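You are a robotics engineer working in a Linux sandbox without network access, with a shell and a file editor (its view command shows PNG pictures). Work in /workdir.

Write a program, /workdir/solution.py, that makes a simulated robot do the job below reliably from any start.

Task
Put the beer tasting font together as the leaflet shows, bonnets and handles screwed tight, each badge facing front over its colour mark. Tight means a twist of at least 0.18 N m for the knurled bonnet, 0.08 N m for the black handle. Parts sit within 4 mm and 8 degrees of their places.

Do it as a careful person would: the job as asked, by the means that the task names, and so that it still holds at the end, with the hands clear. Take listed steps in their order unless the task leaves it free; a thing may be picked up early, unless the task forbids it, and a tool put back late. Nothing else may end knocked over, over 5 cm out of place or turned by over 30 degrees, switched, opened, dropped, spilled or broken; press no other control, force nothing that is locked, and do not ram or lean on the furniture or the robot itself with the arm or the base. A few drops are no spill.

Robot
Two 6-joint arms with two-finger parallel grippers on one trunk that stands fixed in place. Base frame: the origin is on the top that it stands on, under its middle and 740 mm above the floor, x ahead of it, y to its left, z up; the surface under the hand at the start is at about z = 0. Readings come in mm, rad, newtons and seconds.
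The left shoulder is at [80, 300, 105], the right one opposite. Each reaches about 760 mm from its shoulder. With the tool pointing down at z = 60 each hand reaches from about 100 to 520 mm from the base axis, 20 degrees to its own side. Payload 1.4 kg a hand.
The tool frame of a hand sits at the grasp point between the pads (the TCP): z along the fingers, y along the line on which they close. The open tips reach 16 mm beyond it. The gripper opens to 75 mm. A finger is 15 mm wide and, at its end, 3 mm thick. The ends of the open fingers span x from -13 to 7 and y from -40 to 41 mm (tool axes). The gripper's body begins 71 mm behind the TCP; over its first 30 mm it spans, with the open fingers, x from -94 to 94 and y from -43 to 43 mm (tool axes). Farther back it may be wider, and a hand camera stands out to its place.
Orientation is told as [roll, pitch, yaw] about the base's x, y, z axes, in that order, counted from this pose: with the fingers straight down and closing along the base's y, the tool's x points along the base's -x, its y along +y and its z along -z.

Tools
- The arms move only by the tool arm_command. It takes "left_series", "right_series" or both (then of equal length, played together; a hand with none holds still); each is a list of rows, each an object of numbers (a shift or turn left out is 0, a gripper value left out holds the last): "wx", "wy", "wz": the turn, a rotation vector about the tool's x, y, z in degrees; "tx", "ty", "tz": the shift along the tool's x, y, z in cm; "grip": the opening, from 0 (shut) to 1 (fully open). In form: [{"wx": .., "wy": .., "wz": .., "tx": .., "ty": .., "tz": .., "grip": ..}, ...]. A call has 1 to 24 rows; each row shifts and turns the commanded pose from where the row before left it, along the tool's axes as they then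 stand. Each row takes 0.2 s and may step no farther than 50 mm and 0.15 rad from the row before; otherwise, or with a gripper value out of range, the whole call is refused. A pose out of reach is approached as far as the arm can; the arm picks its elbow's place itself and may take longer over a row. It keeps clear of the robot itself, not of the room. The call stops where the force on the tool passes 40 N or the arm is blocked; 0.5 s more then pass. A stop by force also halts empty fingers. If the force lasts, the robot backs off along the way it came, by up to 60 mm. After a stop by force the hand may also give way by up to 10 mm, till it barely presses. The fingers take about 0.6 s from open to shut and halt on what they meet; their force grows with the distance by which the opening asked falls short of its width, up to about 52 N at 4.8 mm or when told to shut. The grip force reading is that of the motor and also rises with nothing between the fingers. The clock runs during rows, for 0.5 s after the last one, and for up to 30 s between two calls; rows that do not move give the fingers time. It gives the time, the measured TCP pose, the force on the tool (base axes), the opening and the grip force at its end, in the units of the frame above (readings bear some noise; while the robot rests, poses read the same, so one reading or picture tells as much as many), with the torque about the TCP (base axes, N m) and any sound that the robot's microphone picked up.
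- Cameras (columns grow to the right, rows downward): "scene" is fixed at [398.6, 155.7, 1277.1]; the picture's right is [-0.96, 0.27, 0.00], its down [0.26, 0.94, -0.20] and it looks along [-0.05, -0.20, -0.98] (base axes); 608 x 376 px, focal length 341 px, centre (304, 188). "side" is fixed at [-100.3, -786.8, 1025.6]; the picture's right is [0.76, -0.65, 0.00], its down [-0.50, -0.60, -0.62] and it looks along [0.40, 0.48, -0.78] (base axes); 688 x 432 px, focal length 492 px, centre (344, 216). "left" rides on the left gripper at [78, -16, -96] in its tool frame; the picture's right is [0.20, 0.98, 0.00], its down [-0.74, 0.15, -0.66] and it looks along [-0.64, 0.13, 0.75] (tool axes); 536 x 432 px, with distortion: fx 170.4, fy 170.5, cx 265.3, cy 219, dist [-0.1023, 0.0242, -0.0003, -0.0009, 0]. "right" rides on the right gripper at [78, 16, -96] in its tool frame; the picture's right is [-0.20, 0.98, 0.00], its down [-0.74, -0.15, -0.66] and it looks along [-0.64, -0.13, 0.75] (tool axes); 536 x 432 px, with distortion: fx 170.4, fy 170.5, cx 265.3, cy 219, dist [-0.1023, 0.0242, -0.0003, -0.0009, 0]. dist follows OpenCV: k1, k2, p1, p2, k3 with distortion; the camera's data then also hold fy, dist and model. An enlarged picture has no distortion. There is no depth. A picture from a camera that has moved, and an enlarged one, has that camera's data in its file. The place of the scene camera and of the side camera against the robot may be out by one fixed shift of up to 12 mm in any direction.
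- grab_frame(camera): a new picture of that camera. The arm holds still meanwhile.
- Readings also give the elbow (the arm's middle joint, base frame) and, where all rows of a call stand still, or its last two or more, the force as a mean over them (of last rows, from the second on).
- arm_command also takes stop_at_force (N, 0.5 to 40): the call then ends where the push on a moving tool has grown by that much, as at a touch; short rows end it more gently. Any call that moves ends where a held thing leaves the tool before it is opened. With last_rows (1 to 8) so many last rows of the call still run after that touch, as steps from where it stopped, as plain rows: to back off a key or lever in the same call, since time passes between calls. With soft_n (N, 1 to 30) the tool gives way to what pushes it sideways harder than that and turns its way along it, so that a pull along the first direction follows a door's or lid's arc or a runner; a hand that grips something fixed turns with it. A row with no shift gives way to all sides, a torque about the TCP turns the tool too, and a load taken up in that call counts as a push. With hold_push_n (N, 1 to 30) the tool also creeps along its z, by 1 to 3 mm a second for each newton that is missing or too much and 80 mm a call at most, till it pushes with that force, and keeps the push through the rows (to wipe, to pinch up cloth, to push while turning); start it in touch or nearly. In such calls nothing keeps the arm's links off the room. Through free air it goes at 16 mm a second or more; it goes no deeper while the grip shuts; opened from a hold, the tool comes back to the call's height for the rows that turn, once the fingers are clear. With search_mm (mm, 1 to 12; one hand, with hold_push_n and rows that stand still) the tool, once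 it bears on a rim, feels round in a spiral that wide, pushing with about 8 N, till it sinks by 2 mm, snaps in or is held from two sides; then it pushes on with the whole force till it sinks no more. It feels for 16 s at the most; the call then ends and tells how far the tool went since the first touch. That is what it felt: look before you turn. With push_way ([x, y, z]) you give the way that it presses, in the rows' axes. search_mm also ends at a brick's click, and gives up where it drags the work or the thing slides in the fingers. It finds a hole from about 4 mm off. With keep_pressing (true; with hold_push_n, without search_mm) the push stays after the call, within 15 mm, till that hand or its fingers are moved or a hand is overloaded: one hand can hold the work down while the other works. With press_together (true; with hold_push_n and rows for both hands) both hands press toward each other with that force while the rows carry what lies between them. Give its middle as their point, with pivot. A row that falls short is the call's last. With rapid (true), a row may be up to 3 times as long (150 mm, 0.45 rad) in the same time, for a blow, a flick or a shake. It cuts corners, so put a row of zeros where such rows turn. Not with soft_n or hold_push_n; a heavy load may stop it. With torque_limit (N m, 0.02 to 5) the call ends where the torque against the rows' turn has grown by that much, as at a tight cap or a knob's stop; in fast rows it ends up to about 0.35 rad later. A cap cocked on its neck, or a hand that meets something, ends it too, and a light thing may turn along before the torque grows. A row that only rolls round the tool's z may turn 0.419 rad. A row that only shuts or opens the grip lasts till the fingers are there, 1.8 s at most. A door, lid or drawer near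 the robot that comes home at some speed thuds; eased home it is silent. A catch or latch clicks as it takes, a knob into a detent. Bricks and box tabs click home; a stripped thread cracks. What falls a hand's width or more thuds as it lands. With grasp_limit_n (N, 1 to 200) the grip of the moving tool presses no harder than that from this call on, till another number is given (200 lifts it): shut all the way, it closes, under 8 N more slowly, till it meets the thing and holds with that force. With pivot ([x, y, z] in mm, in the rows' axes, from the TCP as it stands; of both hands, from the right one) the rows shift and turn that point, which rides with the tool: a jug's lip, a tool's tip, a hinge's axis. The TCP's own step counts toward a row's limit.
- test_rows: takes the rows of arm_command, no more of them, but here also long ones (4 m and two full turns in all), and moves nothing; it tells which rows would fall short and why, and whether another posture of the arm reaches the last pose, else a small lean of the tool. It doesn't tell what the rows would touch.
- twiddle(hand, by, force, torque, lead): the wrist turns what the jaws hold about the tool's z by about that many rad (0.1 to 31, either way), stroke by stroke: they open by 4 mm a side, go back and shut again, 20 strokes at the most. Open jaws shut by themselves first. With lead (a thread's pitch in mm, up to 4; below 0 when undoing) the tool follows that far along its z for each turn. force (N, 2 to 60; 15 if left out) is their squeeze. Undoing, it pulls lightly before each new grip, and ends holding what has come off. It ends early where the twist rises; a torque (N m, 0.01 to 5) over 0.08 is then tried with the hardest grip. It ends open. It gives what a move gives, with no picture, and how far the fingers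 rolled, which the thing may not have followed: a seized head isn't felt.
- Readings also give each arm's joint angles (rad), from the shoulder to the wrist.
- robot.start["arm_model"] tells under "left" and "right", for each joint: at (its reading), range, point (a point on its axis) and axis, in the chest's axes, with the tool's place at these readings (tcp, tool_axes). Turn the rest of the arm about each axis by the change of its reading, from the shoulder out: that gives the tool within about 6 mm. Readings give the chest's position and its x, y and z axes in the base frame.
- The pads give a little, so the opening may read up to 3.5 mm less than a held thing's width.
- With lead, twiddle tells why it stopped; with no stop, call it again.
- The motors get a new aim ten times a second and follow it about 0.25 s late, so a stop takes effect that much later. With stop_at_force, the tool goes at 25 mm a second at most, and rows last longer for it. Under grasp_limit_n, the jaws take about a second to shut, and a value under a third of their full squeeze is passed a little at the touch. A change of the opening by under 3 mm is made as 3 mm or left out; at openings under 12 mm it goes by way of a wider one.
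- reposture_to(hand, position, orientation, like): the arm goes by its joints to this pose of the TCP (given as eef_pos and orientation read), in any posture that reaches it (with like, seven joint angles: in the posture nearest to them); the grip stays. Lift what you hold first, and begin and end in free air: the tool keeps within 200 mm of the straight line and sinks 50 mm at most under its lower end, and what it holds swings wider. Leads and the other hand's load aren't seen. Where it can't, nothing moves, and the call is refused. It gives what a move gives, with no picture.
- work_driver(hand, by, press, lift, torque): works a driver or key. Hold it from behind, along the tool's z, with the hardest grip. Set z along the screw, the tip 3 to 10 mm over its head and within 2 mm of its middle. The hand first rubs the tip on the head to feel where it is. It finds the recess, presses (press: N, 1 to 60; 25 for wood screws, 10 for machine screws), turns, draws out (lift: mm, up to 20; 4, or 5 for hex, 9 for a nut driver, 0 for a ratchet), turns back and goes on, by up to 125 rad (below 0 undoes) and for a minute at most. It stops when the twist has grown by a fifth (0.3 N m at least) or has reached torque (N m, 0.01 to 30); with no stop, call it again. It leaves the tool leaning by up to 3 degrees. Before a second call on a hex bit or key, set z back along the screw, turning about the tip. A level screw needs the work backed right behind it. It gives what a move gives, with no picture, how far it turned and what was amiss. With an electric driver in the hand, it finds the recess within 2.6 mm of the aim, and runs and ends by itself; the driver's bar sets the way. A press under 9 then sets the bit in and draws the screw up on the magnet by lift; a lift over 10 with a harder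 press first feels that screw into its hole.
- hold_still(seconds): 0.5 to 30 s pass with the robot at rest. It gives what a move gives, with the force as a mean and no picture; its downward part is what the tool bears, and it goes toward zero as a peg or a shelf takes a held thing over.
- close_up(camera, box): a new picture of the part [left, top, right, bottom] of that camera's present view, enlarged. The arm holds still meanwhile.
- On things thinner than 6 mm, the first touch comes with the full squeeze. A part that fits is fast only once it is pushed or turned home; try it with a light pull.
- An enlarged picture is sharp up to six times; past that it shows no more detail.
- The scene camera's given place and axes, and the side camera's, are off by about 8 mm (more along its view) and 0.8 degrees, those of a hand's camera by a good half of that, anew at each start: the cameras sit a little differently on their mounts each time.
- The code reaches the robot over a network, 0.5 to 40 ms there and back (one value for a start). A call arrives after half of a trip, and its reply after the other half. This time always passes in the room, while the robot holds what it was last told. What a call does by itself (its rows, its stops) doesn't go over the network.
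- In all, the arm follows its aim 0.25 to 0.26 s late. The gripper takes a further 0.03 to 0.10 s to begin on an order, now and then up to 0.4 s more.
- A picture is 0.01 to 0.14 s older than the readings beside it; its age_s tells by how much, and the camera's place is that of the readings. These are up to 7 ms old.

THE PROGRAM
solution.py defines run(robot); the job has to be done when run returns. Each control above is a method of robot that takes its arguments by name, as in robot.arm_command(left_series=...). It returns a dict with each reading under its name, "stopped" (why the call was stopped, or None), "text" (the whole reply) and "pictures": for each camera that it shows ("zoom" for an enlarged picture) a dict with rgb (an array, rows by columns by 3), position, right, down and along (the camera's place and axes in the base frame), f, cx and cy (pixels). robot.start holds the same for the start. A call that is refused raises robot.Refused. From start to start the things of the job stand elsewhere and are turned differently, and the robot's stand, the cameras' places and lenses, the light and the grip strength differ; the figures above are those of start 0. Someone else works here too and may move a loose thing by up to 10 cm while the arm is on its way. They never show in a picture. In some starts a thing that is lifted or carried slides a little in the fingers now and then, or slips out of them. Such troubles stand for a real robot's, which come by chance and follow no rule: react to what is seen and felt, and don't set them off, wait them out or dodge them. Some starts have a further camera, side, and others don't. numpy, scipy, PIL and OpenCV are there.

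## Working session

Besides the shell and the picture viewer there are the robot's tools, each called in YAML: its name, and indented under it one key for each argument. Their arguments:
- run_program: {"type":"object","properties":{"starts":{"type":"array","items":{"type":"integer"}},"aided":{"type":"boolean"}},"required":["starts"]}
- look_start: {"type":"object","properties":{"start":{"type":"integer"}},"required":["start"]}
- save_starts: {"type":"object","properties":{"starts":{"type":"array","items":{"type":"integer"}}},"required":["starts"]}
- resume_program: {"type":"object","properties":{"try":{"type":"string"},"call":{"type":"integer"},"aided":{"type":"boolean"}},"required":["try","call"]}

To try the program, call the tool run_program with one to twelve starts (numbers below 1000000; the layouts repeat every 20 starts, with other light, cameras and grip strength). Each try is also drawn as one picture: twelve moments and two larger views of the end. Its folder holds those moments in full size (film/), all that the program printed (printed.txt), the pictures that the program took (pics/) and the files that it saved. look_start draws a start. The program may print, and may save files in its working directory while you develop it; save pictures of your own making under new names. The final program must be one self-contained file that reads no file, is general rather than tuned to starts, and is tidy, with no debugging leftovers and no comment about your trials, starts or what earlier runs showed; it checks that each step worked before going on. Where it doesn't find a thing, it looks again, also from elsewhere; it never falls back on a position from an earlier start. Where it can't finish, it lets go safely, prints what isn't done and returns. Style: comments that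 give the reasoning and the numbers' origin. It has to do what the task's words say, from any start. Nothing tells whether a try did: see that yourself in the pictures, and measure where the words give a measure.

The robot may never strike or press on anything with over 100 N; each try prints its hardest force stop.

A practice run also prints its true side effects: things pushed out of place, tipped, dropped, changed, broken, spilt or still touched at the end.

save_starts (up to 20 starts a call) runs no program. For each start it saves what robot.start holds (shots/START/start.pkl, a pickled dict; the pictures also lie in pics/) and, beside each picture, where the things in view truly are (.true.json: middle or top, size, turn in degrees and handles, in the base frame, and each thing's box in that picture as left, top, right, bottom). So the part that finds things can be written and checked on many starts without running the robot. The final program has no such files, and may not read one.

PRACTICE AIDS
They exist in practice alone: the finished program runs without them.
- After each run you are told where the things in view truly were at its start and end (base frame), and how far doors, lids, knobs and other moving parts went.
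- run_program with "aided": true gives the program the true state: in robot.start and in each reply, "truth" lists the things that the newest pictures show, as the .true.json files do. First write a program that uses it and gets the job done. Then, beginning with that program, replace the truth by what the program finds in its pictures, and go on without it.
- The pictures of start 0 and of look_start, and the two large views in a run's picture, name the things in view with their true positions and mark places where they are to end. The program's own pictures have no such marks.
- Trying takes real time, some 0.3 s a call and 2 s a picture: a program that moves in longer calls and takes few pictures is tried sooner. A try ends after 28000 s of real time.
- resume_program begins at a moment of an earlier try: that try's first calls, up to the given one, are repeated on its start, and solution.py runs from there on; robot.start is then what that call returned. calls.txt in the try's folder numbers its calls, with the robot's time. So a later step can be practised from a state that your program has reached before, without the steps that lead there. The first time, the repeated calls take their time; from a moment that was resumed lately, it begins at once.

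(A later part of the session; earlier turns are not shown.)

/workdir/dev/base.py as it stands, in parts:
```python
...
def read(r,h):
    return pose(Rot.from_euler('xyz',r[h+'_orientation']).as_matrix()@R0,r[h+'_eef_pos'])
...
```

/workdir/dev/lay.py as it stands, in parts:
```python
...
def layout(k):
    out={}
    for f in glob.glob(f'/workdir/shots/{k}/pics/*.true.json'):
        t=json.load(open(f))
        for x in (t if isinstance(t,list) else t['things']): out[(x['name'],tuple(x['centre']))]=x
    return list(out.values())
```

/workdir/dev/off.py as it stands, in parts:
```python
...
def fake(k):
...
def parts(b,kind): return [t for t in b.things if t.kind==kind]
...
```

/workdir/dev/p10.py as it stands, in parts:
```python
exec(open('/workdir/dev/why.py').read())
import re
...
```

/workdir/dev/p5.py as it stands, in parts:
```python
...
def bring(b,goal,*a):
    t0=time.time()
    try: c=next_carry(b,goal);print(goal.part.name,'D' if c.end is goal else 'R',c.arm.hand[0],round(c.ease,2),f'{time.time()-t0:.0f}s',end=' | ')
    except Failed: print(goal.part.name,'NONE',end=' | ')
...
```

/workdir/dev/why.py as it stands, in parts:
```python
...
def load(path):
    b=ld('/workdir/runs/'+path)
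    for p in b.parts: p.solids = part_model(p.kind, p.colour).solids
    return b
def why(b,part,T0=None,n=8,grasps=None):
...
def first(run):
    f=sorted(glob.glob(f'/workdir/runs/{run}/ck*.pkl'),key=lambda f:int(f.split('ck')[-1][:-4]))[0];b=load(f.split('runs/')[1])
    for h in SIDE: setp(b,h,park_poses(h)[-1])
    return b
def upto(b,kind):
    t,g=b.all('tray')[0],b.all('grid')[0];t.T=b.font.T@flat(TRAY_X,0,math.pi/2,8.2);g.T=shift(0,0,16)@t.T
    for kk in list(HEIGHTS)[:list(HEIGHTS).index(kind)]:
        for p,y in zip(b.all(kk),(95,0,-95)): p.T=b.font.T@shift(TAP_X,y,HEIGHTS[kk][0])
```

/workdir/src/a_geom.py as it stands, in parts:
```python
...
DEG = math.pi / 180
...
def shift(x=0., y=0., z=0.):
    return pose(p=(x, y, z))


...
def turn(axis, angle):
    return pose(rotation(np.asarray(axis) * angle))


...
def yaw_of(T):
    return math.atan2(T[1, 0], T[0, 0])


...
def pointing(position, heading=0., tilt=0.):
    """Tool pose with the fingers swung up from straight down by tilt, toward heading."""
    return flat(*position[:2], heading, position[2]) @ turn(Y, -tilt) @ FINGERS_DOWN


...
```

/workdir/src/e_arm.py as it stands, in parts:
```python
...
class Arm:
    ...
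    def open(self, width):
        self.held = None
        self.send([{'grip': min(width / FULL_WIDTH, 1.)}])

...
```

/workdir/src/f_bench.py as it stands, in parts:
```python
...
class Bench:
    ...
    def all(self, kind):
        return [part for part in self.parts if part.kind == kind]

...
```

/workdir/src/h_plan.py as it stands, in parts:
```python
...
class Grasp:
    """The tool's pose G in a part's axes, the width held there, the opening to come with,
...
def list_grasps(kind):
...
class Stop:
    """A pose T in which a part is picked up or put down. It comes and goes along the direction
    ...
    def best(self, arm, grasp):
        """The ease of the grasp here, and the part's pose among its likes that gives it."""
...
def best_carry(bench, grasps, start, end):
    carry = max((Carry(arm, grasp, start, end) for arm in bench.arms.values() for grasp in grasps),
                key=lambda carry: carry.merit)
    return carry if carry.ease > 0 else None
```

run_program:
  starts: [44,53,54,57,46,41,55,52]

```text
start 44: the program ran to its end; ended at 2386 s after 1582 calls; force stops 0; side effects: none; picture: runs/040_start44/film.png
truly, at the start (base frame, mm): ball pin middle [342.0, 102.0, 43.0], turned -98.0 degrees; nylon washer middle [348.0, 146.0, 21.0], turned -98.0 degrees; yellow beer badge middle [328.0, -421.0, 48.0], turned -89.0 degrees; ball pin middle [416.0, 92.0, 43.0], turned -98.0 degrees; nylon washer middle [422.0, 136.0, 21.0], turned -98.0 degrees; blue beer badge middle [403.0, -420.0, 48.0], turned -89.0 degrees; ball pin middle [491.0, 82.0, 43.0], turned -98.0 degrees; nylon washer middle [497.0, 126.0, 21.0], turned -98.0 degrees; red beer badge middle [253.0, -422.0, 48.0], turned -89.0 degrees; narrow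 drip tray middle [264.0, 306.0, 11.0], turned 180.0 degrees; drip grid middle [401.0, -526.0, 7.0], turned 172.0 degrees; knurled bonnet middle [354.0, 190.0, 18.0], turned -98.0 degrees; black handle middle [265.0, -314.0, 12.0], turned 82.0 degrees; knurled bonnet middle [428.0, 180.0, 18.0], turned -98.0 degrees; black handle middle [315.0, -336.0, 21.0], turned -92.0 degrees; knurled bonnet middle [503.0, 170.0, 18.0], turned -98.0 degrees
truly, at the end (base frame, mm): ball pin middle [355.0, -55.0, 205.0], turned -105.0 degrees; nylon washer middle [355.0, -55.0, 200.0], turned -105.0 degrees; yellow beer badge middle [445.0, -55.0, 237.0], turned -90.0 degrees; ball pin middle [355.0, -150.0, 205.0], turned -120.0 degrees; nylon washer middle [355.0, -150.0, 200.0], turned -122.0 degrees; blue beer badge middle [445.0, -150.0, 237.0], turned -90.0 degrees; ball pin middle [355.0, -245.0, 205.0], turned -90.0 degrees; red beer badge middle [445.0, -245.0, 237.0], turned -89.0 degrees; narrow drip tray middle [336.0, -149.0, 19.0], turned 90.0 degrees; drip grid middle [337.0, -150.0, 31.0], turned -90.0 degrees; knurled bonnet middle [355.0, -55.0, 199.0], turned -135.0 degrees; black handle middle [355.0, -55.0, 262.0], turned -151.0 degrees; knurled bonnet middle [355.0, -150.0, 199.0], turned -150.0 degrees; black handle middle [355.0, -245.0, 262.0], turned -133.0 degrees; knurled bonnet middle [355.0, -245.0, 199.0], turned -151.0 degrees; black handle middle [355.0, -150.0, 262.0], turned -123.0 degrees
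The font is put together.

start 53: the program ran to its end; ended at 1941 s after 1303 calls; force stops 0; side effects: none; picture: runs/040_start53/film.png
truly, at the start (base frame, mm): ball pin middle [188.0, 182.0, 43.0], turned -101.0 degrees; nylon washer middle [197.0, 226.0, 21.0], turned -101.0 degrees; yellow beer badge middle [388.0, -327.0, 48.0], turned -94.0 degrees; ball pin middle [262.0, 167.0, 43.0], turned -101.0 degrees; nylon washer middle [271.0, 211.0, 21.0], turned -101.0 degrees; blue beer badge middle [463.0, -333.0, 48.0], turned -94.0 degrees; ball pin middle [335.0, 152.0, 43.0], turned -101.0 degrees; nylon washer middle [344.0, 197.0, 21.0], turned -101.0 degrees; red beer badge middle [314.0, -322.0, 48.0], turned -94.0 degrees; narrow drip tray middle [265.0, 435.0, 11.0], turned -21.0 degrees; drip grid middle [384.0, -499.0, 7.0], turned -177.0 degrees; knurled bonnet middle [206.0, 269.0, 18.0], turned -101.0 degrees; black handle middle [319.0, -249.0, 48.0], turned -94.0 degrees; knurled bonnet middle [279.0, 255.0, 18.0], turned -101.0 degrees; black handle middle [384.0, -221.0, 12.0], turned 85.0 degrees; knurled bonnet middle [353.0, 240.0, 18.0], turned -101.0 degrees
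truly, at the end (base frame, mm): ball pin middle [355.0, 45.0, 205.0], turned -135.0 degrees; nylon washer middle [355.0, 45.0, 200.0], turned -135.0 degrees; yellow beer badge middle [445.0, 45.0, 237.0], turned -91.0 degrees; ball pin middle [355.0, -145.0, 205.0], turned -136.0 degrees; nylon washer middle [355.0, -146.0, 200.0], turned -135.0 degrees; blue beer badge middle [445.0, -50.0, 237.0], turned -90.0 degrees; ball pin middle [355.0, -50.0, 205.0], turned -120.0 degrees; nylon washer middle [355.0, -50.0, 200.0], turned -116.0 degrees; red beer badge middle [445.0, -145.0, 237.0], turned -90.0 degrees; narrow drip tray middle [336.0, -50.0, 19.0], turned -90.0 degrees; drip grid middle [337.0, -49.0, 31.0], turned -90.0 degrees; knurled bonnet middle [355.0, 45.0, 199.0], turned -142.0 degrees; black handle middle [355.0, 45.0, 262.0], turned -71.0 degrees; knurled bonnet middle [355.0, -145.0, 199.0], turned -161.0 degrees; black handle middle [355.0, -145.0, 262.0], turned 101.0 degrees; knurled bonnet middle [355.0, -50.0, 199.0], turned -147.0 degrees
The font is put together.

start 54: the program ran to its end; ended at 1985 s after 1315 calls; force stops 0; side effects: none; picture: runs/040_start54/film.png
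truly, at the start (base frame, mm): ball pin middle [338.0, 43.0, 43.0], turned -90.0 degrees; nylon washer middle [338.0, 88.0, 21.0], turned -90.0 degrees; yellow beer badge middle [401.0, -417.0, 48.0], turned -90.0 degrees; ball pin middle [413.0, 43.0, 43.0], turned -90.0 degrees; nylon washer middle [413.0, 88.0, 21.0], turned -90.0 degrees; blue beer badge middle [476.0, -418.0, 48.0], turned -90.0 degrees; ball pin middle [488.0, 43.0, 43.0], turned -90.0 degrees; nylon washer middle [488.0, 88.0, 21.0], turned -90.0 degrees; red beer badge middle [326.0, -417.0, 48.0], turned -90.0 degrees; narrow drip tray middle [406.0, 352.0, 11.0], turned 41.0 degrees; drip grid middle [371.0, -605.0, 7.0], turned -170.0 degrees; knurled bonnet middle [338.0, 132.0, 18.0], turned -90.0 degrees; black handle middle [219.0, -381.0, 12.0], turned -158.0 degrees; knurled bonnet middle [413.0, 132.0, 18.0], turned -90.0 degrees; black handle middle [401.0, -344.0, 48.0], turned -90.0 degrees; knurled bonnet middle [488.0, 132.0, 18.0], turned -90.0 degrees
truly, at the end (base frame, mm): ball pin middle [355.0, -55.0, 205.0], turned -105.0 degrees; yellow beer badge middle [400.0, -417.0, 48.0], turned -90.0 degrees; ball pin middle [355.0, -150.0, 205.0], turned -120.0 degrees; blue beer badge middle [445.0, -150.0, 237.0], turned -90.0 degrees; ball pin middle [355.0, -245.0, 205.0], turned -60.0 degrees; nylon washer middle [355.0, -245.0, 200.0], turned -81.0 degrees; red beer badge middle [445.0, -245.0, 237.0], turned -90.0 degrees; narrow drip tray middle [336.0, -149.0, 19.0], turned -90.0 degrees; drip grid middle [337.0, -148.0, 31.0], turned -90.0 degrees; knurled bonnet middle [355.0, -55.0, 199.0], turned -114.0 degrees; black handle middle [355.0, -150.0, 262.0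], turned 176.0 degrees; knurled bonnet middle [355.0, -150.0, 199.0], turned -103.0 degrees; black handle middle [355.0, -55.0, 262.0], turned -39.0 degrees; knurled bonnet middle [355.0, -245.0, 199.0], turned -148.0 degrees; black handle middle [355.0, -245.0, 262.0], turned -79.0 degrees
Stopped, as no arm can bring the yellow badge to its place. Not done: the badges

start 57: the program ran to its end; ended at 1882 s after 1183 calls; force stops 0; side effects: none; picture: runs/040_start57/film.png
truly, at the start (base frame, mm): ball pin middle [284.0, 46.0, 43.0], turned -91.0 degrees; yellow beer badge middle [345.0, -420.0, 48.0], turned -88.0 degrees; ball pin middle [359.0, 45.0, 43.0], turned -91.0 degrees; nylon washer middle [360.0, 90.0, 21.0], turned -91.0 degrees; blue beer badge middle [420.0, -418.0, 48.0], turned -88.0 degrees; ball pin middle [434.0, 44.0, 43.0], turned -91.0 degrees; nylon washer middle [435.0, 89.0, 21.0], turned -91.0 degrees; red beer badge middle [270.0, -422.0, 48.0], turned -88.0 degrees; narrow drip tray middle [259.0, 275.0, 11.0], turned 168.0 degrees; drip grid middle [284.0, -538.0, 7.0], turned 2.0 degrees; knurled bonnet middle [286.0, 151.0, 18.0], turned -53.0 degrees; black handle middle [284.0, -339.0, 22.0], turned -138.0 degrees; knurled bonnet middle [360.0, 134.0, 18.0], turned -91.0 degrees; black handle middle [345.0, -327.0, 21.0], turned -149.0 degrees; knurled bonnet middle [435.0, 133.0, 18.0], turned -91.0 degrees; black handle middle [418.0, -345.0, 48.0], turned -88.0 degrees
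truly, at the end (base frame, mm): ball pin middle [355.0, -55.0, 205.0], turned -90.0 degrees; yellow beer badge middle [445.0, -55.0, 237.0], turned -89.0 degrees; ball pin middle [355.0, -150.0, 205.0], turned -104.0 degrees; blue beer badge middle [420.0, -417.0, 48.0], turned -88.0 degrees; ball pin middle [355.0, -245.0, 205.0], turned -74.0 degrees; red beer badge middle [270.0, -423.0, 48.0], turned -88.0 degrees; narrow drip tray middle [336.0, -149.0, 19.0], turned 90.0 degrees; drip grid middle [337.0, -150.0, 31.0], turned 90.0 degrees; knurled bonnet middle [355.0, -55.0, 199.0], turned -78.0 degrees; black handle middle [355.0, -150.0, 262.0], turned -116.0 degrees; knurled bonnet middle [355.0, -245.0, 199.0], turned -153.0 degrees; black handle middle [355.0, -245.0, 262.0], turned -133.0 degrees; knurled bonnet middle [355.0, -150.0, 199.0], turned -119.0 degrees; black handle middle [355.0, -55.0, 262.0], turned -38.0 degrees
Stopped, as no arm can bring the blue badge to its place. Not done: the badges

start 46: the program ran to its end; ended at 2161 s after 1423 calls; force stops 0; side effects: none; picture: runs/040_start46/film.png
truly, at the start (base frame, mm): ball pin middle [268.0, 95.0, 43.0], turned -87.0 degrees; nylon washer middle [265.0, 140.0, 21.0], turned -87.0 degrees; yellow beer badge middle [312.0, -374.0, 48.0], turned -93.0 degrees; ball pin middle [342.0, 99.0, 43.0], turned -87.0 degrees; nylon washer middle [340.0, 144.0, 21.0], turned -87.0 degrees; blue beer badge middle [386.0, -377.0, 48.0], turned -93.0 degrees; ball pin middle [417.0, 103.0, 43.0], turned -87.0 degrees; nylon washer middle [415.0, 148.0, 21.0], turned -87.0 degrees; red beer badge middle [237.0, -370.0, 48.0], turned -93.0 degrees; narrow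 drip tray middle [266.0, 360.0, 11.0], turned 37.0 degrees; drip grid middle [265.0, -467.0, 7.0], turned 180.0 degrees; knurled bonnet middle [263.0, 184.0, 18.0], turned -87.0 degrees; black handle middle [240.0, -297.0, 48.0], turned -93.0 degrees; knurled bonnet middle [338.0, 188.0, 18.0], turned -87.0 degrees; black handle middle [296.0, -293.0, 21.0], turned -143.0 degrees; knurled bonnet middle [413.0, 192.0, 18.0], turned -87.0 degrees
truly, at the end (base frame, mm): ball pin middle [305.0, -5.0, 205.0], turned -104.0 degrees; yellow beer badge middle [395.0, -5.0, 237.0], turned -90.0 degrees; blue beer badge middle [395.0, -100.0, 237.0], turned -90.0 degrees; ball pin middle [305.0, -100.0, 205.0], turned -124.0 degrees; red beer badge middle [395.0, -195.0, 237.0], turned -91.0 degrees; narrow drip tray middle [286.0, -101.0, 19.0], turned -90.0 degrees; drip grid middle [287.0, -101.0, 31.0], turned -90.0 degrees; knurled bonnet middle [305.0, -5.0, 199.0], turned -118.0 degrees; black handle middle [305.0, -5.0, 262.0], turned -56.0 degrees; knurled bonnet middle [305.0, -100.0, 199.0], turned -89.0 degrees; black handle middle [305.0, -195.0, 262.0], turned 138.0 degrees; knurled bonnet middle [305.0, -195.0, 199.0], turned -85.0 degrees; black handle middle [305.0, -100.0, 262.0], turned -39.0 degrees
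The font is put together.

start 41: the program ran to its end; ended at 2000 s after 1341 calls; force stops 0; side effects: none; picture: runs/040_start41/film.png
truly, at the start (base frame, mm): ball pin middle [278.0, 51.0, 43.0], turned -81.0 degrees; nylon washer middle [270.0, 96.0, 21.0], turned -81.0 degrees; yellow beer badge middle [331.0, -422.0, 48.0], turned -100.0 degrees; ball pin middle [352.0, 64.0, 43.0], turned -81.0 degrees; nylon washer middle [344.0, 108.0, 21.0], turned -81.0 degrees; blue beer badge middle [405.0, -435.0, 48.0], turned -100.0 degrees; ball pin middle [426.0, 76.0, 43.0], turned -81.0 degrees; nylon washer middle [418.0, 120.0, 21.0], turned -81.0 degrees; red beer badge middle [257.0, -409.0, 48.0], turned -100.0 degrees; narrow drip tray middle [319.0, 300.0, 11.0], turned 175.0 degrees; drip grid middle [340.0, -567.0, 7.0], turned 17.0 degrees; knurled bonnet middle [263.0, 139.0, 18.0], turned -81.0 degrees; black handle middle [270.0, -337.0, 48.0], turned -100.0 degrees; knurled bonnet middle [337.0, 170.0, 18.0], turned 17.0 degrees; black handle middle [344.0, -350.0, 48.0], turned -100.0 degrees; knurled bonnet middle [411.0, 164.0, 18.0], turned -81.0 degrees
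truly, at the end (base frame, mm): ball pin middle [355.0, -150.0, 205.0], turned -90.0 degrees; yellow beer badge middle [445.0, -55.0, 237.0], turned -90.0 degrees; ball pin middle [355.0, -55.0, 205.0], turned -90.0 degrees; blue beer badge middle [445.0, -150.0, 237.0], turned -90.0 degrees; ball pin middle [355.0, -245.0, 205.0], turned -106.0 degrees; red beer badge middle [445.0, -245.0, 237.0], turned -90.0 degrees; narrow drip tray middle [336.0, -149.0, 19.0], turned 90.0 degrees; drip grid middle [337.0, -147.0, 31.0], turned 90.0 degrees; knurled bonnet middle [355.0, -55.0, 199.0], turned -121.0 degrees; black handle middle [355.0, -55.0, 262.0], turned -70.0 degrees; knurled bonnet middle [355.0, -150.0, 199.0], turned -20.0 degrees; black handle middle [355.0, -150.0, 262.0], turned -55.0 degrees; knurled bonnet middle [355.0, -245.0, 199.0], turned -118.0 degrees; black handle middle [355.0, -245.0, 262.0], turned -143.0 degrees
The font is put together.

start 55: the program ran to its end; ended at 2380 s after 1440 calls; force stops 0; side effects: none; picture: runs/040_start55/film.png
truly, at the start (base frame, mm): ball pin middle [305.0, 194.0, 43.0], turned -88.0 degrees; nylon washer middle [303.0, 239.0, 21.0], turned -88.0 degrees; yellow beer badge middle [380.0, -278.0, 48.0], turned -90.0 degrees; ball pin middle [380.0, 196.0, 43.0], turned -88.0 degrees; nylon washer middle [378.0, 241.0, 21.0], turned -88.0 degrees; blue beer badge middle [455.0, -278.0, 48.0], turned -90.0 degrees; ball pin middle [455.0, 199.0, 43.0], turned -88.0 degrees; nylon washer middle [453.0, 244.0, 21.0], turned -88.0 degrees; red beer badge middle [305.0, -278.0, 48.0], turned -90.0 degrees; narrow drip tray middle [405.0, 455.0, 11.0], turned -148.0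 degrees; drip grid middle [375.0, -438.0, 7.0], turned 149.0 degrees; knurled bonnet middle [302.0, 283.0, 18.0], turned -88.0 degrees; black handle middle [305.0, -205.0, 48.0], turned -90.0 degrees; knurled bonnet middle [377.0, 285.0, 18.0], turned -88.0 degrees; black handle middle [362.0, -183.0, 22.0], turned 47.0 degrees; knurled bonnet middle [452.0, 288.0, 18.0], turned -88.0 degrees
truly, at the end (base frame, mm): ball pin middle [355.0, 0.0, 205.0], turned -105.0 degrees; yellow beer badge middle [379.0, -278.0, 48.0], turned -90.0 degrees; ball pin middle [355.0, 95.0, 205.0], turned -105.0 degrees; blue beer badge middle [454.0, -278.0, 48.0], turned -90.0 degrees; ball pin middle [355.0, -95.0, 205.0], turned -134.0 degrees; red beer badge middle [304.0, -278.0, 48.0], turned -90.0 degrees; narrow drip tray middle [335.0, 0.0, 19.0], turned 90.0 degrees; drip grid middle [340.0, 1.0, 34.0], turned -88.0 degrees; knurled bonnet middle [355.0, 0.0, 199.0], turned -150.0 degrees; black handle middle [355.0, 95.0, 262.0], turned -57.0 degrees; knurled bonnet middle [355.0, 95.0, 199.0], turned -139.0 degrees; black handle middle [361.0, -183.0, 21.0], turned 52.0 degrees; knurled bonnet middle [355.0, -95.0, 199.0], turned -133.0 degrees; black handle middle [355.0, 0.0, 262.0], turned -41.0 degrees
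Stopped, as the handle is nowhere to be seen. Not done: the handles, the badges

start 52: the program ran to its end; ended at 1885 s after 1241 calls; force stops 0; side effects: none; picture: runs/040_start52/film.png
truly, at the start (base frame, mm): ball pin middle [281.0, 54.0, 43.0], turned -92.0 degrees; nylon washer middle [283.0, 99.0, 21.0], turned -92.0 degrees; yellow beer badge middle [382.0, -412.0, 48.0], turned -90.0 degrees; ball pin middle [356.0, 51.0, 43.0], turned -92.0 degrees; nylon washer middle [358.0, 96.0, 21.0], turned -92.0 degrees; blue beer badge middle [457.0, -412.0, 48.0], turned -90.0 degrees; ball pin middle [431.0, 48.0, 43.0], turned -92.0 degrees; nylon washer middle [433.0, 93.0, 21.0], turned -92.0 degrees; red beer badge middle [307.0, -411.0, 48.0], turned -90.0 degrees; narrow drip tray middle [358.0, 243.0, 11.0], turned -177.0 degrees; drip grid middle [280.0, -543.0, 7.0], turned -3.0 degrees; knurled bonnet middle [285.0, 143.0, 18.0], turned -92.0 degrees; black handle middle [303.0, -323.0, 22.0], turned 3.0 degrees; knurled bonnet middle [360.0, 140.0, 18.0], turned -92.0 degrees; black handle middle [383.0, -339.0, 48.0], turned -90.0 degrees; knurled bonnet middle [434.0, 137.0, 18.0], turned -92.0 degrees
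truly, at the end (base frame, mm): yellow beer badge middle [445.0, -55.0, 237.0], turned -90.0 degrees; ball pin middle [355.0, -245.0, 205.0], turned -120.0 degrees; blue beer badge middle [445.0, -150.0, 237.0], turned -90.0 degrees; ball pin middle [355.0, -55.0, 205.0], turned -104.0 degrees; red beer badge middle [445.0, -245.0, 237.0], turned -90.0 degrees; narrow drip tray middle [336.0, -149.0, 19.0], turned 90.0 degrees; drip grid middle [337.0, -150.0, 31.0], turned 90.0 degrees; knurled bonnet middle [355.0, -55.0, 199.0], turned -120.0 degrees; black handle middle [355.0, -245.0, 262.0], turned -115.0 degrees; knurled bonnet middle [355.0, -150.0, 199.0], turned -133.0 degrees; black handle middle [355.0, -55.0, 262.0], turned -25.0 degrees; knurled bonnet middle [355.0, -245.0, 199.0], turned -96.0 degrees; black handle middle [355.0, -150.0, 262.0], turned -53.0 degrees
The font is put together.
```

```bash
cd /workdir; cat > lt <<'EOF'
#!/bin/bash
# lt RUN...: troubles only
for r in "$@"; do echo "== $r"; grep -E "TROUBLE|REFUSED|riding|found |missing|screwed [01]|Error|slid |stopped stopped.*(force|left the|blocked)|rub " runs/$r/log.txt | sed -E 's/ +/ /g; s/\[ /[/g; s/\] \[.*\]$/]/; s/TROUBLE //' | awk '/rub/{r++;next}{if(r){printf "(rub x%d) ",r;r=0} printf "%s; ",substr($0,1,75)}END{if(r)printf "(rub x%d)",r;print ""}' | cut -c1-1500; done
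EOF
chmod +x lt; ./lt 040_start{44,53,54,57,46,41,55,52}
```

```text
== 040_start44
[79] missing ['handle', 'handle', 'handle']; [86] found handle [271.71 -316.88 11.2 ]; [93] found handle [414.99 -317.07 14.87]; [132] found handle [322.62 -337.41 20.32]; [227] riding -1 [0.47 0.55 0.26]; [252] riding None [0.59 0.19 0.21]; [316] riding None [0.73 0.58 0.4 0.45]; (rub x1) [549] slid parts board -1 0.36; [841] slid parts board 1 0.53; [995] slid handle board 4 0.51; [1135] the handle is not where it was; [1142] found handle [420.1 -318.2 14.77]; [1284] slid handle board -1 0.49; [1287] the handle is not where it was; [1290] found handle [323.68 -340.23 21. ]; [1293] the handle is not where it was; [1296] found handle [323.58 -340.53 20.94]; (rub x18)
== 040_start53
[79] missing ['handle']; [86] found handle [397.18 -224.01 9.87]; [140] riding None [0.47 0.37 0.28]; [153] riding None [0.47 0.23 0.24]; [221] riding 1 [0.69 0.33 0.37 0.71]; [259] riding None [0.74 0.64 0.43 0.46]; (rub x12)
== 040_start54
[79] missing ['handle', 'handle']; [126] found handle [206.17 -366.14 11.61]; [133] found handle [562.84 -345.84 11.79]; [194] riding None [0.51 0.45 0.3 ]; [207] riding None [0.6 0.25 0.21]; [268] riding None [0.72 0.61 0.41 0.37]; (rub x11) [1307] no arm can bring the yellow badge to its place; [1313] found yellow badge [387.85 -401.85 47.3 ]; [1313] no arm can bring the yellow badge to its place; 
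== 040_start57
[79] missing ['bonnet', 'handle', 'handle']; [90] found bonnet [280.26 148.8 17.04]; [101] found handle [280.32 -341.4 20.56]; [108] found handle [343.39 -331.47 17.48]; [157] riding -1 [0.47 0.52 0.36]; [171] riding None [0.6 0.23 0.22]; [231] riding None [0.76 0.61 0.39 0.44]; [286] slid parts board 4 0.6; [1175] no arm can bring the blue badge to its place; [1181] found blue badge [417.45 -419.41 47.47]; [1181] no arm can bring the blue badge to its place; 
== 040_start46
[79] missing ['handle']; [86] found handle [294.63 -280.06 20.2 ]; [136] riding None [0.47 0.35 0.29]; [160] riding None [0.56 0.26 0.28]; [226] riding 1 [0.53 0.29 0.32 0.71]; [264] riding None [0.61 0.47 0.35 0.33]; (rub x7) [767] slid parts board 3 0.41; [1159] the fingers missed the handle; [1163] found handle [170.77 -444.9 11.35]; [1180] the fingers missed the handle; [1187] found handle [175.91 -453.24 10.07]; 
== 040_start41
[79] missing ['bonnet', 'handle']; [90] found bonnet [329.69 167.39 16.59]; [102] found handle [393.62 -369.14 21.36]; [159] riding None [0.36 0.35 0.29]; [174] riding None [0.64 0.24 0.24]; [230] riding -1 [0.67 0.35 0.77 0.38]; [258] riding None [0.69 0.59 0.33 0.4 ]; [262] slid parts board 3 0.52; [431] slid parts board 6 0.54; [840] slid handle board -2 0.52; [1096] the handle is not where it was put; [1103] found handle [179.21 -177. 10.98]; (rub x8)
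== 040_start55
[80] missing ['handle']; [87] found handle [384.1 -177.83 17.3 ]; [139] riding None [0.39 0.38 0.26]; [156] riding None [0.58 0.21 0.19]; [226] riding -1 [0.56 0.3 0.57 0.32]; [265] riding None [0.57 0.51 0.56 0.32]; (rub x6) [401] slid parts board -2 0.55; [1047] the handle is not where it was; [1252] the handle is nowhere to be seen; [1330] slid parts board 5 0.56; [1337] slid parts board 1 0.51; [1437] the handle is nowhere to be seen; 
== 040_start52
[79] missing ['handle']; [86] found handle [300.2 -323.98 21.33]; [143] riding None [0.53 0.37 0.34]; [156] riding None [0.61 0.24 0.25]; [211] riding None [0.71 0.62 0.39 0.41]; [266] slid parts board 2 0.55; [338] slid parts board -2 0.47; [577] stopped stopped in row 2 (right hand): the held thing left the tool; ; [577] the bonnet slipped out of the fingers; [587] found bonnet [352.54 140.4 16.93]; [598] the bonnet is not where it was; [611] found bonnet [324.26 127.68 17.44]; (rub x1) [1140] slid handle board 3 0.58; [1174] slid handle board 1 0.59; 
```

```bash
cd /workdir && ls runs/040_start54/ck*.pkl runs/040_start57/ck*.pkl | sed 's/.*start//' | tr '\n' ' '; grep -h "carry.*badge" runs/040*/log.txt | sed -E 's/ +/ /g' | cut -c1-100; python - <<'EOF'
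exec(open('/workdir/dev/why.py').read())
for run,col in (('040_start54','yellow'),('040_start57','blue')):
    f=sorted(glob.glob(f'/workdir/runs/{run}/ck*.pkl'),key=lambda f:int(f.split('ck')[-1][:-4]))[-2];b=load(f.split('runs/')[1])
    p=[p for p in b.all('badge') if p.colour==col][0];y=(95,0,-95)[b.marks.index(col)]
    print(run,p.T[:3,3],p in b.things,b.font.T[:2,3]);G=b.font.T@shift(0,y,199)
    s,e=Stop(p,p.T,16),Stop(p,G,16)
    for a in b.arms.values():
        print(a.hand,[(i,round(s.best(a,g)[0],2),round(e.best(a,g)[0],2)) for i,g in enumerate(list_grasps('badge')) if e.best(a,g)[0]>-.2 or s.best(a,g)[0]>0 and min(e.best(a,g)[0],1)>-.9])
    why(b,p,G,n=5)
EOF
```

```text
54/ck1083.pkl 54/ck1218.pkl 54/ck1263.pkl 54/ck1307.pkl 54/ck1313.pkl 54/ck1315.pkl 54/ck133.pkl 54/ck208.pkl 54/ck269.pkl 54/ck303.pkl 54/ck349.pkl 54/ck397.pkl 54/ck433.pkl 54/ck467.pkl 54/ck503.pkl 54/ck627.pkl 54/ck735.pkl 54/ck886.pkl 54/ck987.pkl 57/ck1034.pkl 57/ck108.pkl 57/ck1137.pkl 57/ck1175.pkl 57/ck1181.pkl 57/ck1183.pkl 57/ck172.pkl 57/ck232.pkl 57/ck278.pkl 57/ck320.pkl 57/ck357.pkl 57/ck399.pkl 57/ck441.pkl 57/ck483.pkl 57/ck600.pkl 57/ck710.pkl 57/ck816.pkl 57/ck925.pkl [1209] carry yellow badge right final 0.61 [-2.8 -5.7 53.4 0.2 2.7 1. ] 0
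[1249] carry blue badge right final 0.44 [-3.7 -6.1 52.5 0.2 2.5 1.1] 0
[1296] carry red badge right final 0.08 [-3.7 -6.1 52.5 0.2 2.5 1.1] 0
[1437] carry yellow badge right final 0.34 [-5.5 -5.3 51.7 0.4 2.3 1. ] 0
[1488] carry blue badge right final 0.21 [-3.7 -5.5 53.1 0.2 2.6 1. ] 0
[1531] carry red badge right final 0.52 [-6.4 2.7 52.8 -0.2 2.3 -0.5] 0
[1297] carry yellow badge right final 0.51 [-3.7 -6.1 52.5 0.2 2.5 1.1] 0
[1339] carry blue badge right final 0.51 [-3.7 -6.1 52.5 0.2 2.5 1.1] 0
[1381] carry red badge right final 0.21 [-3.7 -5.5 53.1 0.2 2.6 1. ] 0
[1133] carry yellow badge right final 0.65 [-3.7 -5.5 53.1 0.2 2.6 1. ] 0
[1168] carry blue badge right final 0.65 [-3.7 -5.5 53.1 0.2 2.6 1. ] 0
[1203] carry red badge right final 0.7 [-6.4 -4.7 51.3 0.4 2.2 1. ] 0
[1173] carry yellow badge right final 0.67 [-2.8 -6.4 52.7 0.2 2.6 1.2] 0
[1230] carry blue badge right final 0.67 [-2.8 -6.4 52.7 0.2 2.6 1.2] 0
[1266] carry red badge right final 0.68 [-2.8 -6.4 52.7 0.2 2.6 1.2] 0
[1218] carry red badge right final 0.31 [-6.4 3.7 52.2 -0.3 2.3 -0.7] 0
[1263] carry blue badge right final 0.02 [-6.4 2.7 52.8 -0.2 2.3 -0.5] 0
[1137] carry yellow badge right final 0.03 [-2.8 -5.7 53.4 0.2 2.7 1. ] 0
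040_start54 [ 388.42 -402.06    9.31] True [ 432.31 -133.88]
left [(47, -1.0, np.float64(0.1)), (53, -1.0, np.float64(0.61)), (54, -1.0, np.float64(0.44)), (55, -1.0, np.float64(-0.08)), (59, -1.0, np.float64(0.87)), (60, -1.0, np.float64(0.69)), (61, -1.0, np.float64(0.75)), (62, -1.0, np.float64(0.01)), (64, -1.0, np.float64(0.1)), (65, -1.0, np.float64(0.93)), (66, -1.0, np.float64(0.94)), (67, -1.0, np.float64(0.79)), (68, -1.0, np.float64(0.87)), (69, -1.0, np.float64(0.12))]
right [(5, np.float64(0.96), np.float64(-0.36)), (6, np.float64(0.96), np.float64(-0.71)), (11, np.float64(0.95), np.float64(-0.54)), (12, np.float64(0.95), np.float64(-0.29)), (13, np.float64(0.95), np.float64(-0.46)), (17, np.float64(0.94), np.float64(-0.59)), (18, np.float64(0.94), np.float64(-0.6)), (19, np.float64(0.94), np.float64(-0.48)), (20, np.float64(0.94), np.float64(-0.35)), (24, np.float64(0.61), np.float64(-0.59)), (25, np.float64(0.93), np.float64(-0.69)), (26, np.float64(0.93), np.float64(-0.62)), (27, np.float64(0.94), np.float64(-0.74)), (31, np.float64(0.1), np.float64(-0.69)), (33, np.float64(0.93), np.float64(-0.71)), (41, np.float64(0.97), np.float64(-0.71))]
1.62 left 65 z [ 0.3 -0.7 -0.6] handle pose 0 lever 152 gap 25.2 room 0.37
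1.18 left 66 z [ 0.4 -0.7 -0.6] handle pose 0 lever 152 gap 19.8 room 0.56
0.93 left 59 z [ 0.4 -0.6 -0.7] handle pose 0 lever 152 gap 16.6 room 0.34
0.93 left 68 z [ 0.7 -0.5 -0.5] handle pose 2 lever 152 gap 16.6 room 0.99
0.92 left 61 z [ 0.7 -0.5 -0.5] handle pose 2 lever 152 gap 16.4 room 0.87
040_start57 [ 417.35 -419.48    9.47] True [ 442.28 -152.19]
left []
right [(17, np.float64(0.81), np.float64(-0.65)), (23, -1.0, np.float64(0.11)), (24, np.float64(0.59), np.float64(-0.32)), (30, -1.0, np.float64(0.34)), (31, np.float64(0.06), np.float64(-0.01))]
0.36 right 30 z [ 0.3  0.7 -0.6] handle pose 0 lever 134 gap 9.5 room 0.2
0.12 right 23 z [ 0.3  0.6 -0.7] handle pose 0 lever 134 gap 6.5 room 0.11
-0.01 right 31 z [ 0.4  0.7 -0.6] handle pose 0 lever 134 gap 4.9 room 0.42
-0.22 right 47 z [ 0.7 -0.3 -0.6] handle pose 2 lever 134 gap 2.3 room 0.12
-0.32 right 24 z [ 0.4  0.6 -0.7] handle pose 0 lever 134 gap 1.1 room 0.32
```

```bash
cd /workdir && cat > dev/p11.py <<'EOF'
exec(open('dev/why.py').read())
disc=shift(z=47)
R,TT=np.arange(-60,61,5),np.arange(-5,61,5)
G=[Grasp(disc@turn(X,r*DEG)@pointing((0,0,0),0,t*DEG)@shift(-2,0,-9.5),58,70,30,0) for r in R for t in TT]
for k in map(int,sys.argv[1:]):
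    b=fake(k);b.wall.T=shift(y=max(FONTS[k][1],-190));upto(b,'badge');B=parts(b,'badge');B.sort(key=lambda p:p.T[0,3]);B=[B[1],B[2],B[0]]
    home=[p.T for p in B];goal=[b.font.T@shift(0,y,199) for y in (95,0,-95)];t0=time.time()
    @functools.lru_cache(None)
    def m(done,i):
        for j,p in enumerate(B): p.T=goal[j] if j in done else home[j]
        c=best_carry(b,G,Stop(B[i],home[i],16),Stop(B[i],goal[i],16))
        n=c and G.index(c.grasp)
        return (round(float(c.ease),2),c.arm.hand[0],int(R[n//len(TT)]),int(TT[n%len(TT)])) if c else (0,)
    res=sorted(((min(m(frozenset(o[:n]),o[n])[0] for n in range(3)),o) for o in itertools.permutations(range(3))),reverse=True)
    o=res[0][1];print(k,res[0],[m(frozenset(o[:n]),o[n]) for n in range(3)],'012:',[r for r,o in res if o==(0,1,2)],f'{time.time()-t0:.0f}s',flush=True)
EOF
./par dev/p11.py
```

```text
0 (0.16, (2, 0, 1)) [(0.63, 'r', -30, 45), (0.16, 'r', 45, 30), (0.23, 'r', -15, 45)] 012: [0.16] 29s
1 (0.38, (0, 1, 2)) [(0.61, 'r', 45, 20), (0.66, 'r', 45, 20), (0.38, 'r', 50, 30)] 012: [0.38] 31s
2 (0.48, (2, 1, 0)) [(0.75, 'r', -30, 35), (0.64, 'r', -30, 40), (0.48, 'r', -20, 45)] 012: [0.01] 29s
3 (0.48, (0, 1, 2)) [(0.55, 'r', 40, 20), (0.48, 'r', 40, 20), (0.65, 'r', -25, 45)] 012: [0.48] 32s
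4 (0.31, (2, 0, 1)) [(0.51, 'r', -25, 45), (0.31, 'r', 35, 20), (0.49, 'r', -20, 45)] 012: [0.31] 32s
5 (0.29, (2, 0, 1)) [(0.78, 'r', -35, 45), (0.29, 'r', 50, 30), (0.31, 'r', -15, 45)] 012: [0.23] 30s
6 (0.31, (0, 1, 2)) [(0.65, 'r', 45, 20), (0.71, 'r', 45, 20), (0.31, 'r', 45, 25)] 012: [0.31] 31s
7 (0.36, (0, 1, 2)) [(0.81, 'r', 40, 15), (0.72, 'r', 40, 15), (0.36, 'r', 45, 25)] 012: [0.36] 30s
8 (0.68, (0, 1, 2)) [(0.68, 'r', 45, 20), (0.68, 'r', 45, 20), (0.91, 'r', 50, 20)] 012: [0.68] 31s
9 (0.24, (2, 0, 1)) [(0.72, 'r', -35, 40), (0.24, 'r', 50, 30), (0.51, 'r', -20, 45)] 012: [0] 27s
10 (0.18, (0, 1, 2)) [(0.48, 'r', 40, 20), (0.52, 'r', 45, 20), (0.18, 'r', 40, 20)] 012: [0.18] 30s
11 (0, (2, 1, 0)) [(0,), (0.07, 'r', 30, 45), (0.18, 'l', -35, 45)] 012: [0] 34s
12 (0.38, (0, 1, 2)) [(0.38, 'r', 40, 20), (0.38, 'r', 45, 25), (0.57, 'r', -25, 45)] 012: [0.38] 32s
13 (0.72, (0, 1, 2)) [(0.72, 'r', 45, 20), (0.73, 'r', 45, 20), (0.93, 'r', 50, 20)] 012: [0.72] 37s
14 (0.29, (2, 0, 1)) [(0.77, 'r', -35, 45), (0.38, 'r', 45, 25), (0.29, 'r', -15, 45)] 012: [0.21] 32s
15 (0.56, (0, 1, 2)) [(0.56, 'r', 50, 20), (0.69, 'r', 45, 20), (0.92, 'r', 50, 20)] 012: [0.56] 39s
16 (0, (2, 1, 0)) [(0,), (0.07, 'r', 30, 45), (0.63, 'l', -50, 25)] 012: [0] 31s
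17 (0.29, (2, 0, 1)) [(0.68, 'r', -30, 45), (0.37, 'r', 35, 20), (0.29, 'r', -15, 45)] 012: [0.22] 28s
18 (0.25, (0, 1, 2)) [(0.68, 'r', 35, 15), (0.58, 'r', 45, 20), (0.25, 'r', 40, 20)] 012: [0.25] 26s
19 (0.16, (2, 0, 1)) [(0.7, 'r', -35, 45), (0.22, 'r', 40, 45), (0.16, 'r', -15, 45)] 012: [0] 27s
```

```bash
cd /workdir && python - <<'EOF'
exec(open('dev/why.py').read())
disc=shift(z=47)
R,TT=np.arange(-60,61,10),np.arange(-5,61,5)
for k in (11,16):
    b=fake(k);b.wall.T=shift(y=max(FONTS[k][1],-190));upto(b,'badge');B=parts(b,'badge');B.sort(key=lambda p:p.T[0,3])
    print(k,b.font.T[:2,3],[p.T[:2,3].round() for p in B],yaw_of(B[0].T)/DEG,[(x['name'],x['centre']) for x in layout(k) if 'font' in x['name']][:1])
    a=b.arms['right'];p=B[0]
    S=[Stop(q,q.T,16) for q in B]+[Stop(p,b.font.T@shift(0,y,199),16) for y in (95,0,-95)]
    for t in TT[2:]:
        print(f'{t:3d}',' | '.join(''.join((lambda e:'#' if e>.3 else '+' if e>0 else '-' if e>-.35 else '.')(s.best(a,Grasp(disc@turn(X,r*DEG)@pointing((0,0,0),0,t*DEG)@shift(-2,0,-9.5),58,70,30,0))[0]) for r in R) for s in S))
EOF
```

```text
11 [387. -67.] [array([ 202., -325.]), array([ 277., -326.]), array([ 352., -327.])] -1.0 []
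  5 ............. | ....######+.. | ....######+.. | ...........+. | ...........+. | .............
 10 ............. | ....#######+. | ...-#######+. | ..........#-. | ..........+-. | .............
 15 ............. | ....########. | ...+########. | ..........#+. | ..........#+. | ...........+.
 20 ............. | ...++-++####. | ...-########. | .........+##. | .........+##. | ..........##.
 25 ............. | ...-....--+#. | ....########. | .........-+#. | .........-+#. | ........--+#.
 30 ............. | ...........-. | ...-++++++++. | .........--#. | .........--#. | .........--#.
 35 ............. | ............. | ............. | ........---+. | .......----+. | ......-----+.
 40 ............. | ............. | ............. | ........--++. | .......---++. | .....++---++.
 45 ............. | ............. | ............. | .......--++-. | ......+--++-. | ....#++--+++.
 50 ............. | ............. | ............. | ........-+-.. | .....--.-+-.. | ..-+---.-+++.
 55 ............. | ............. | ............. | ............. | ............. | ..........-+.
 60 ............. | ............. | ............. | ............. | ............. | .............
16 [440. -55.] [array([ 208., -320.]), array([ 282., -330.]), array([ 356., -340.])] -8.0 []
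  5 ............. | ...########+. | ..-########+. | ............. | ............. | .............
 10 ............. | ...#########. | ..-#########. | ...........-. | ...........-. | .............
 15 ............. | ...#########. | ...#########. | ...........+. | ..........++. | ...........+.
 20 ............. | ...#########. | ...#########. | ..........##. | ..........##. | ..........+#.
 25 ............. | ..###++--+++. | ...#########. | ..........+#. | .........-+#. | .........-+#.
 30 ............. | .##++---...-. | ...+++++++++. | ..........-#. | .........--#. | .........--#.
 35 ............. | .++---....... | ............. | .........--+. | ........---+. | .......----+.
 40 ............. | .+++--....... | ............. | .........-++. | .......---++. | ......+---++.
 45 ............. | .-----....... | ............. | ........-++-. | .......--++-. | ....#++--+++.
 50 ............. | ............. | ............. | ........-+-.. | ......-.-+-.. | ..-+---.-+++.
 55 ............. | ............. | ............. | ............. | ............. | ..........-+.
 60 ............. | ............. | ............. | ............. | ............. | .............
```

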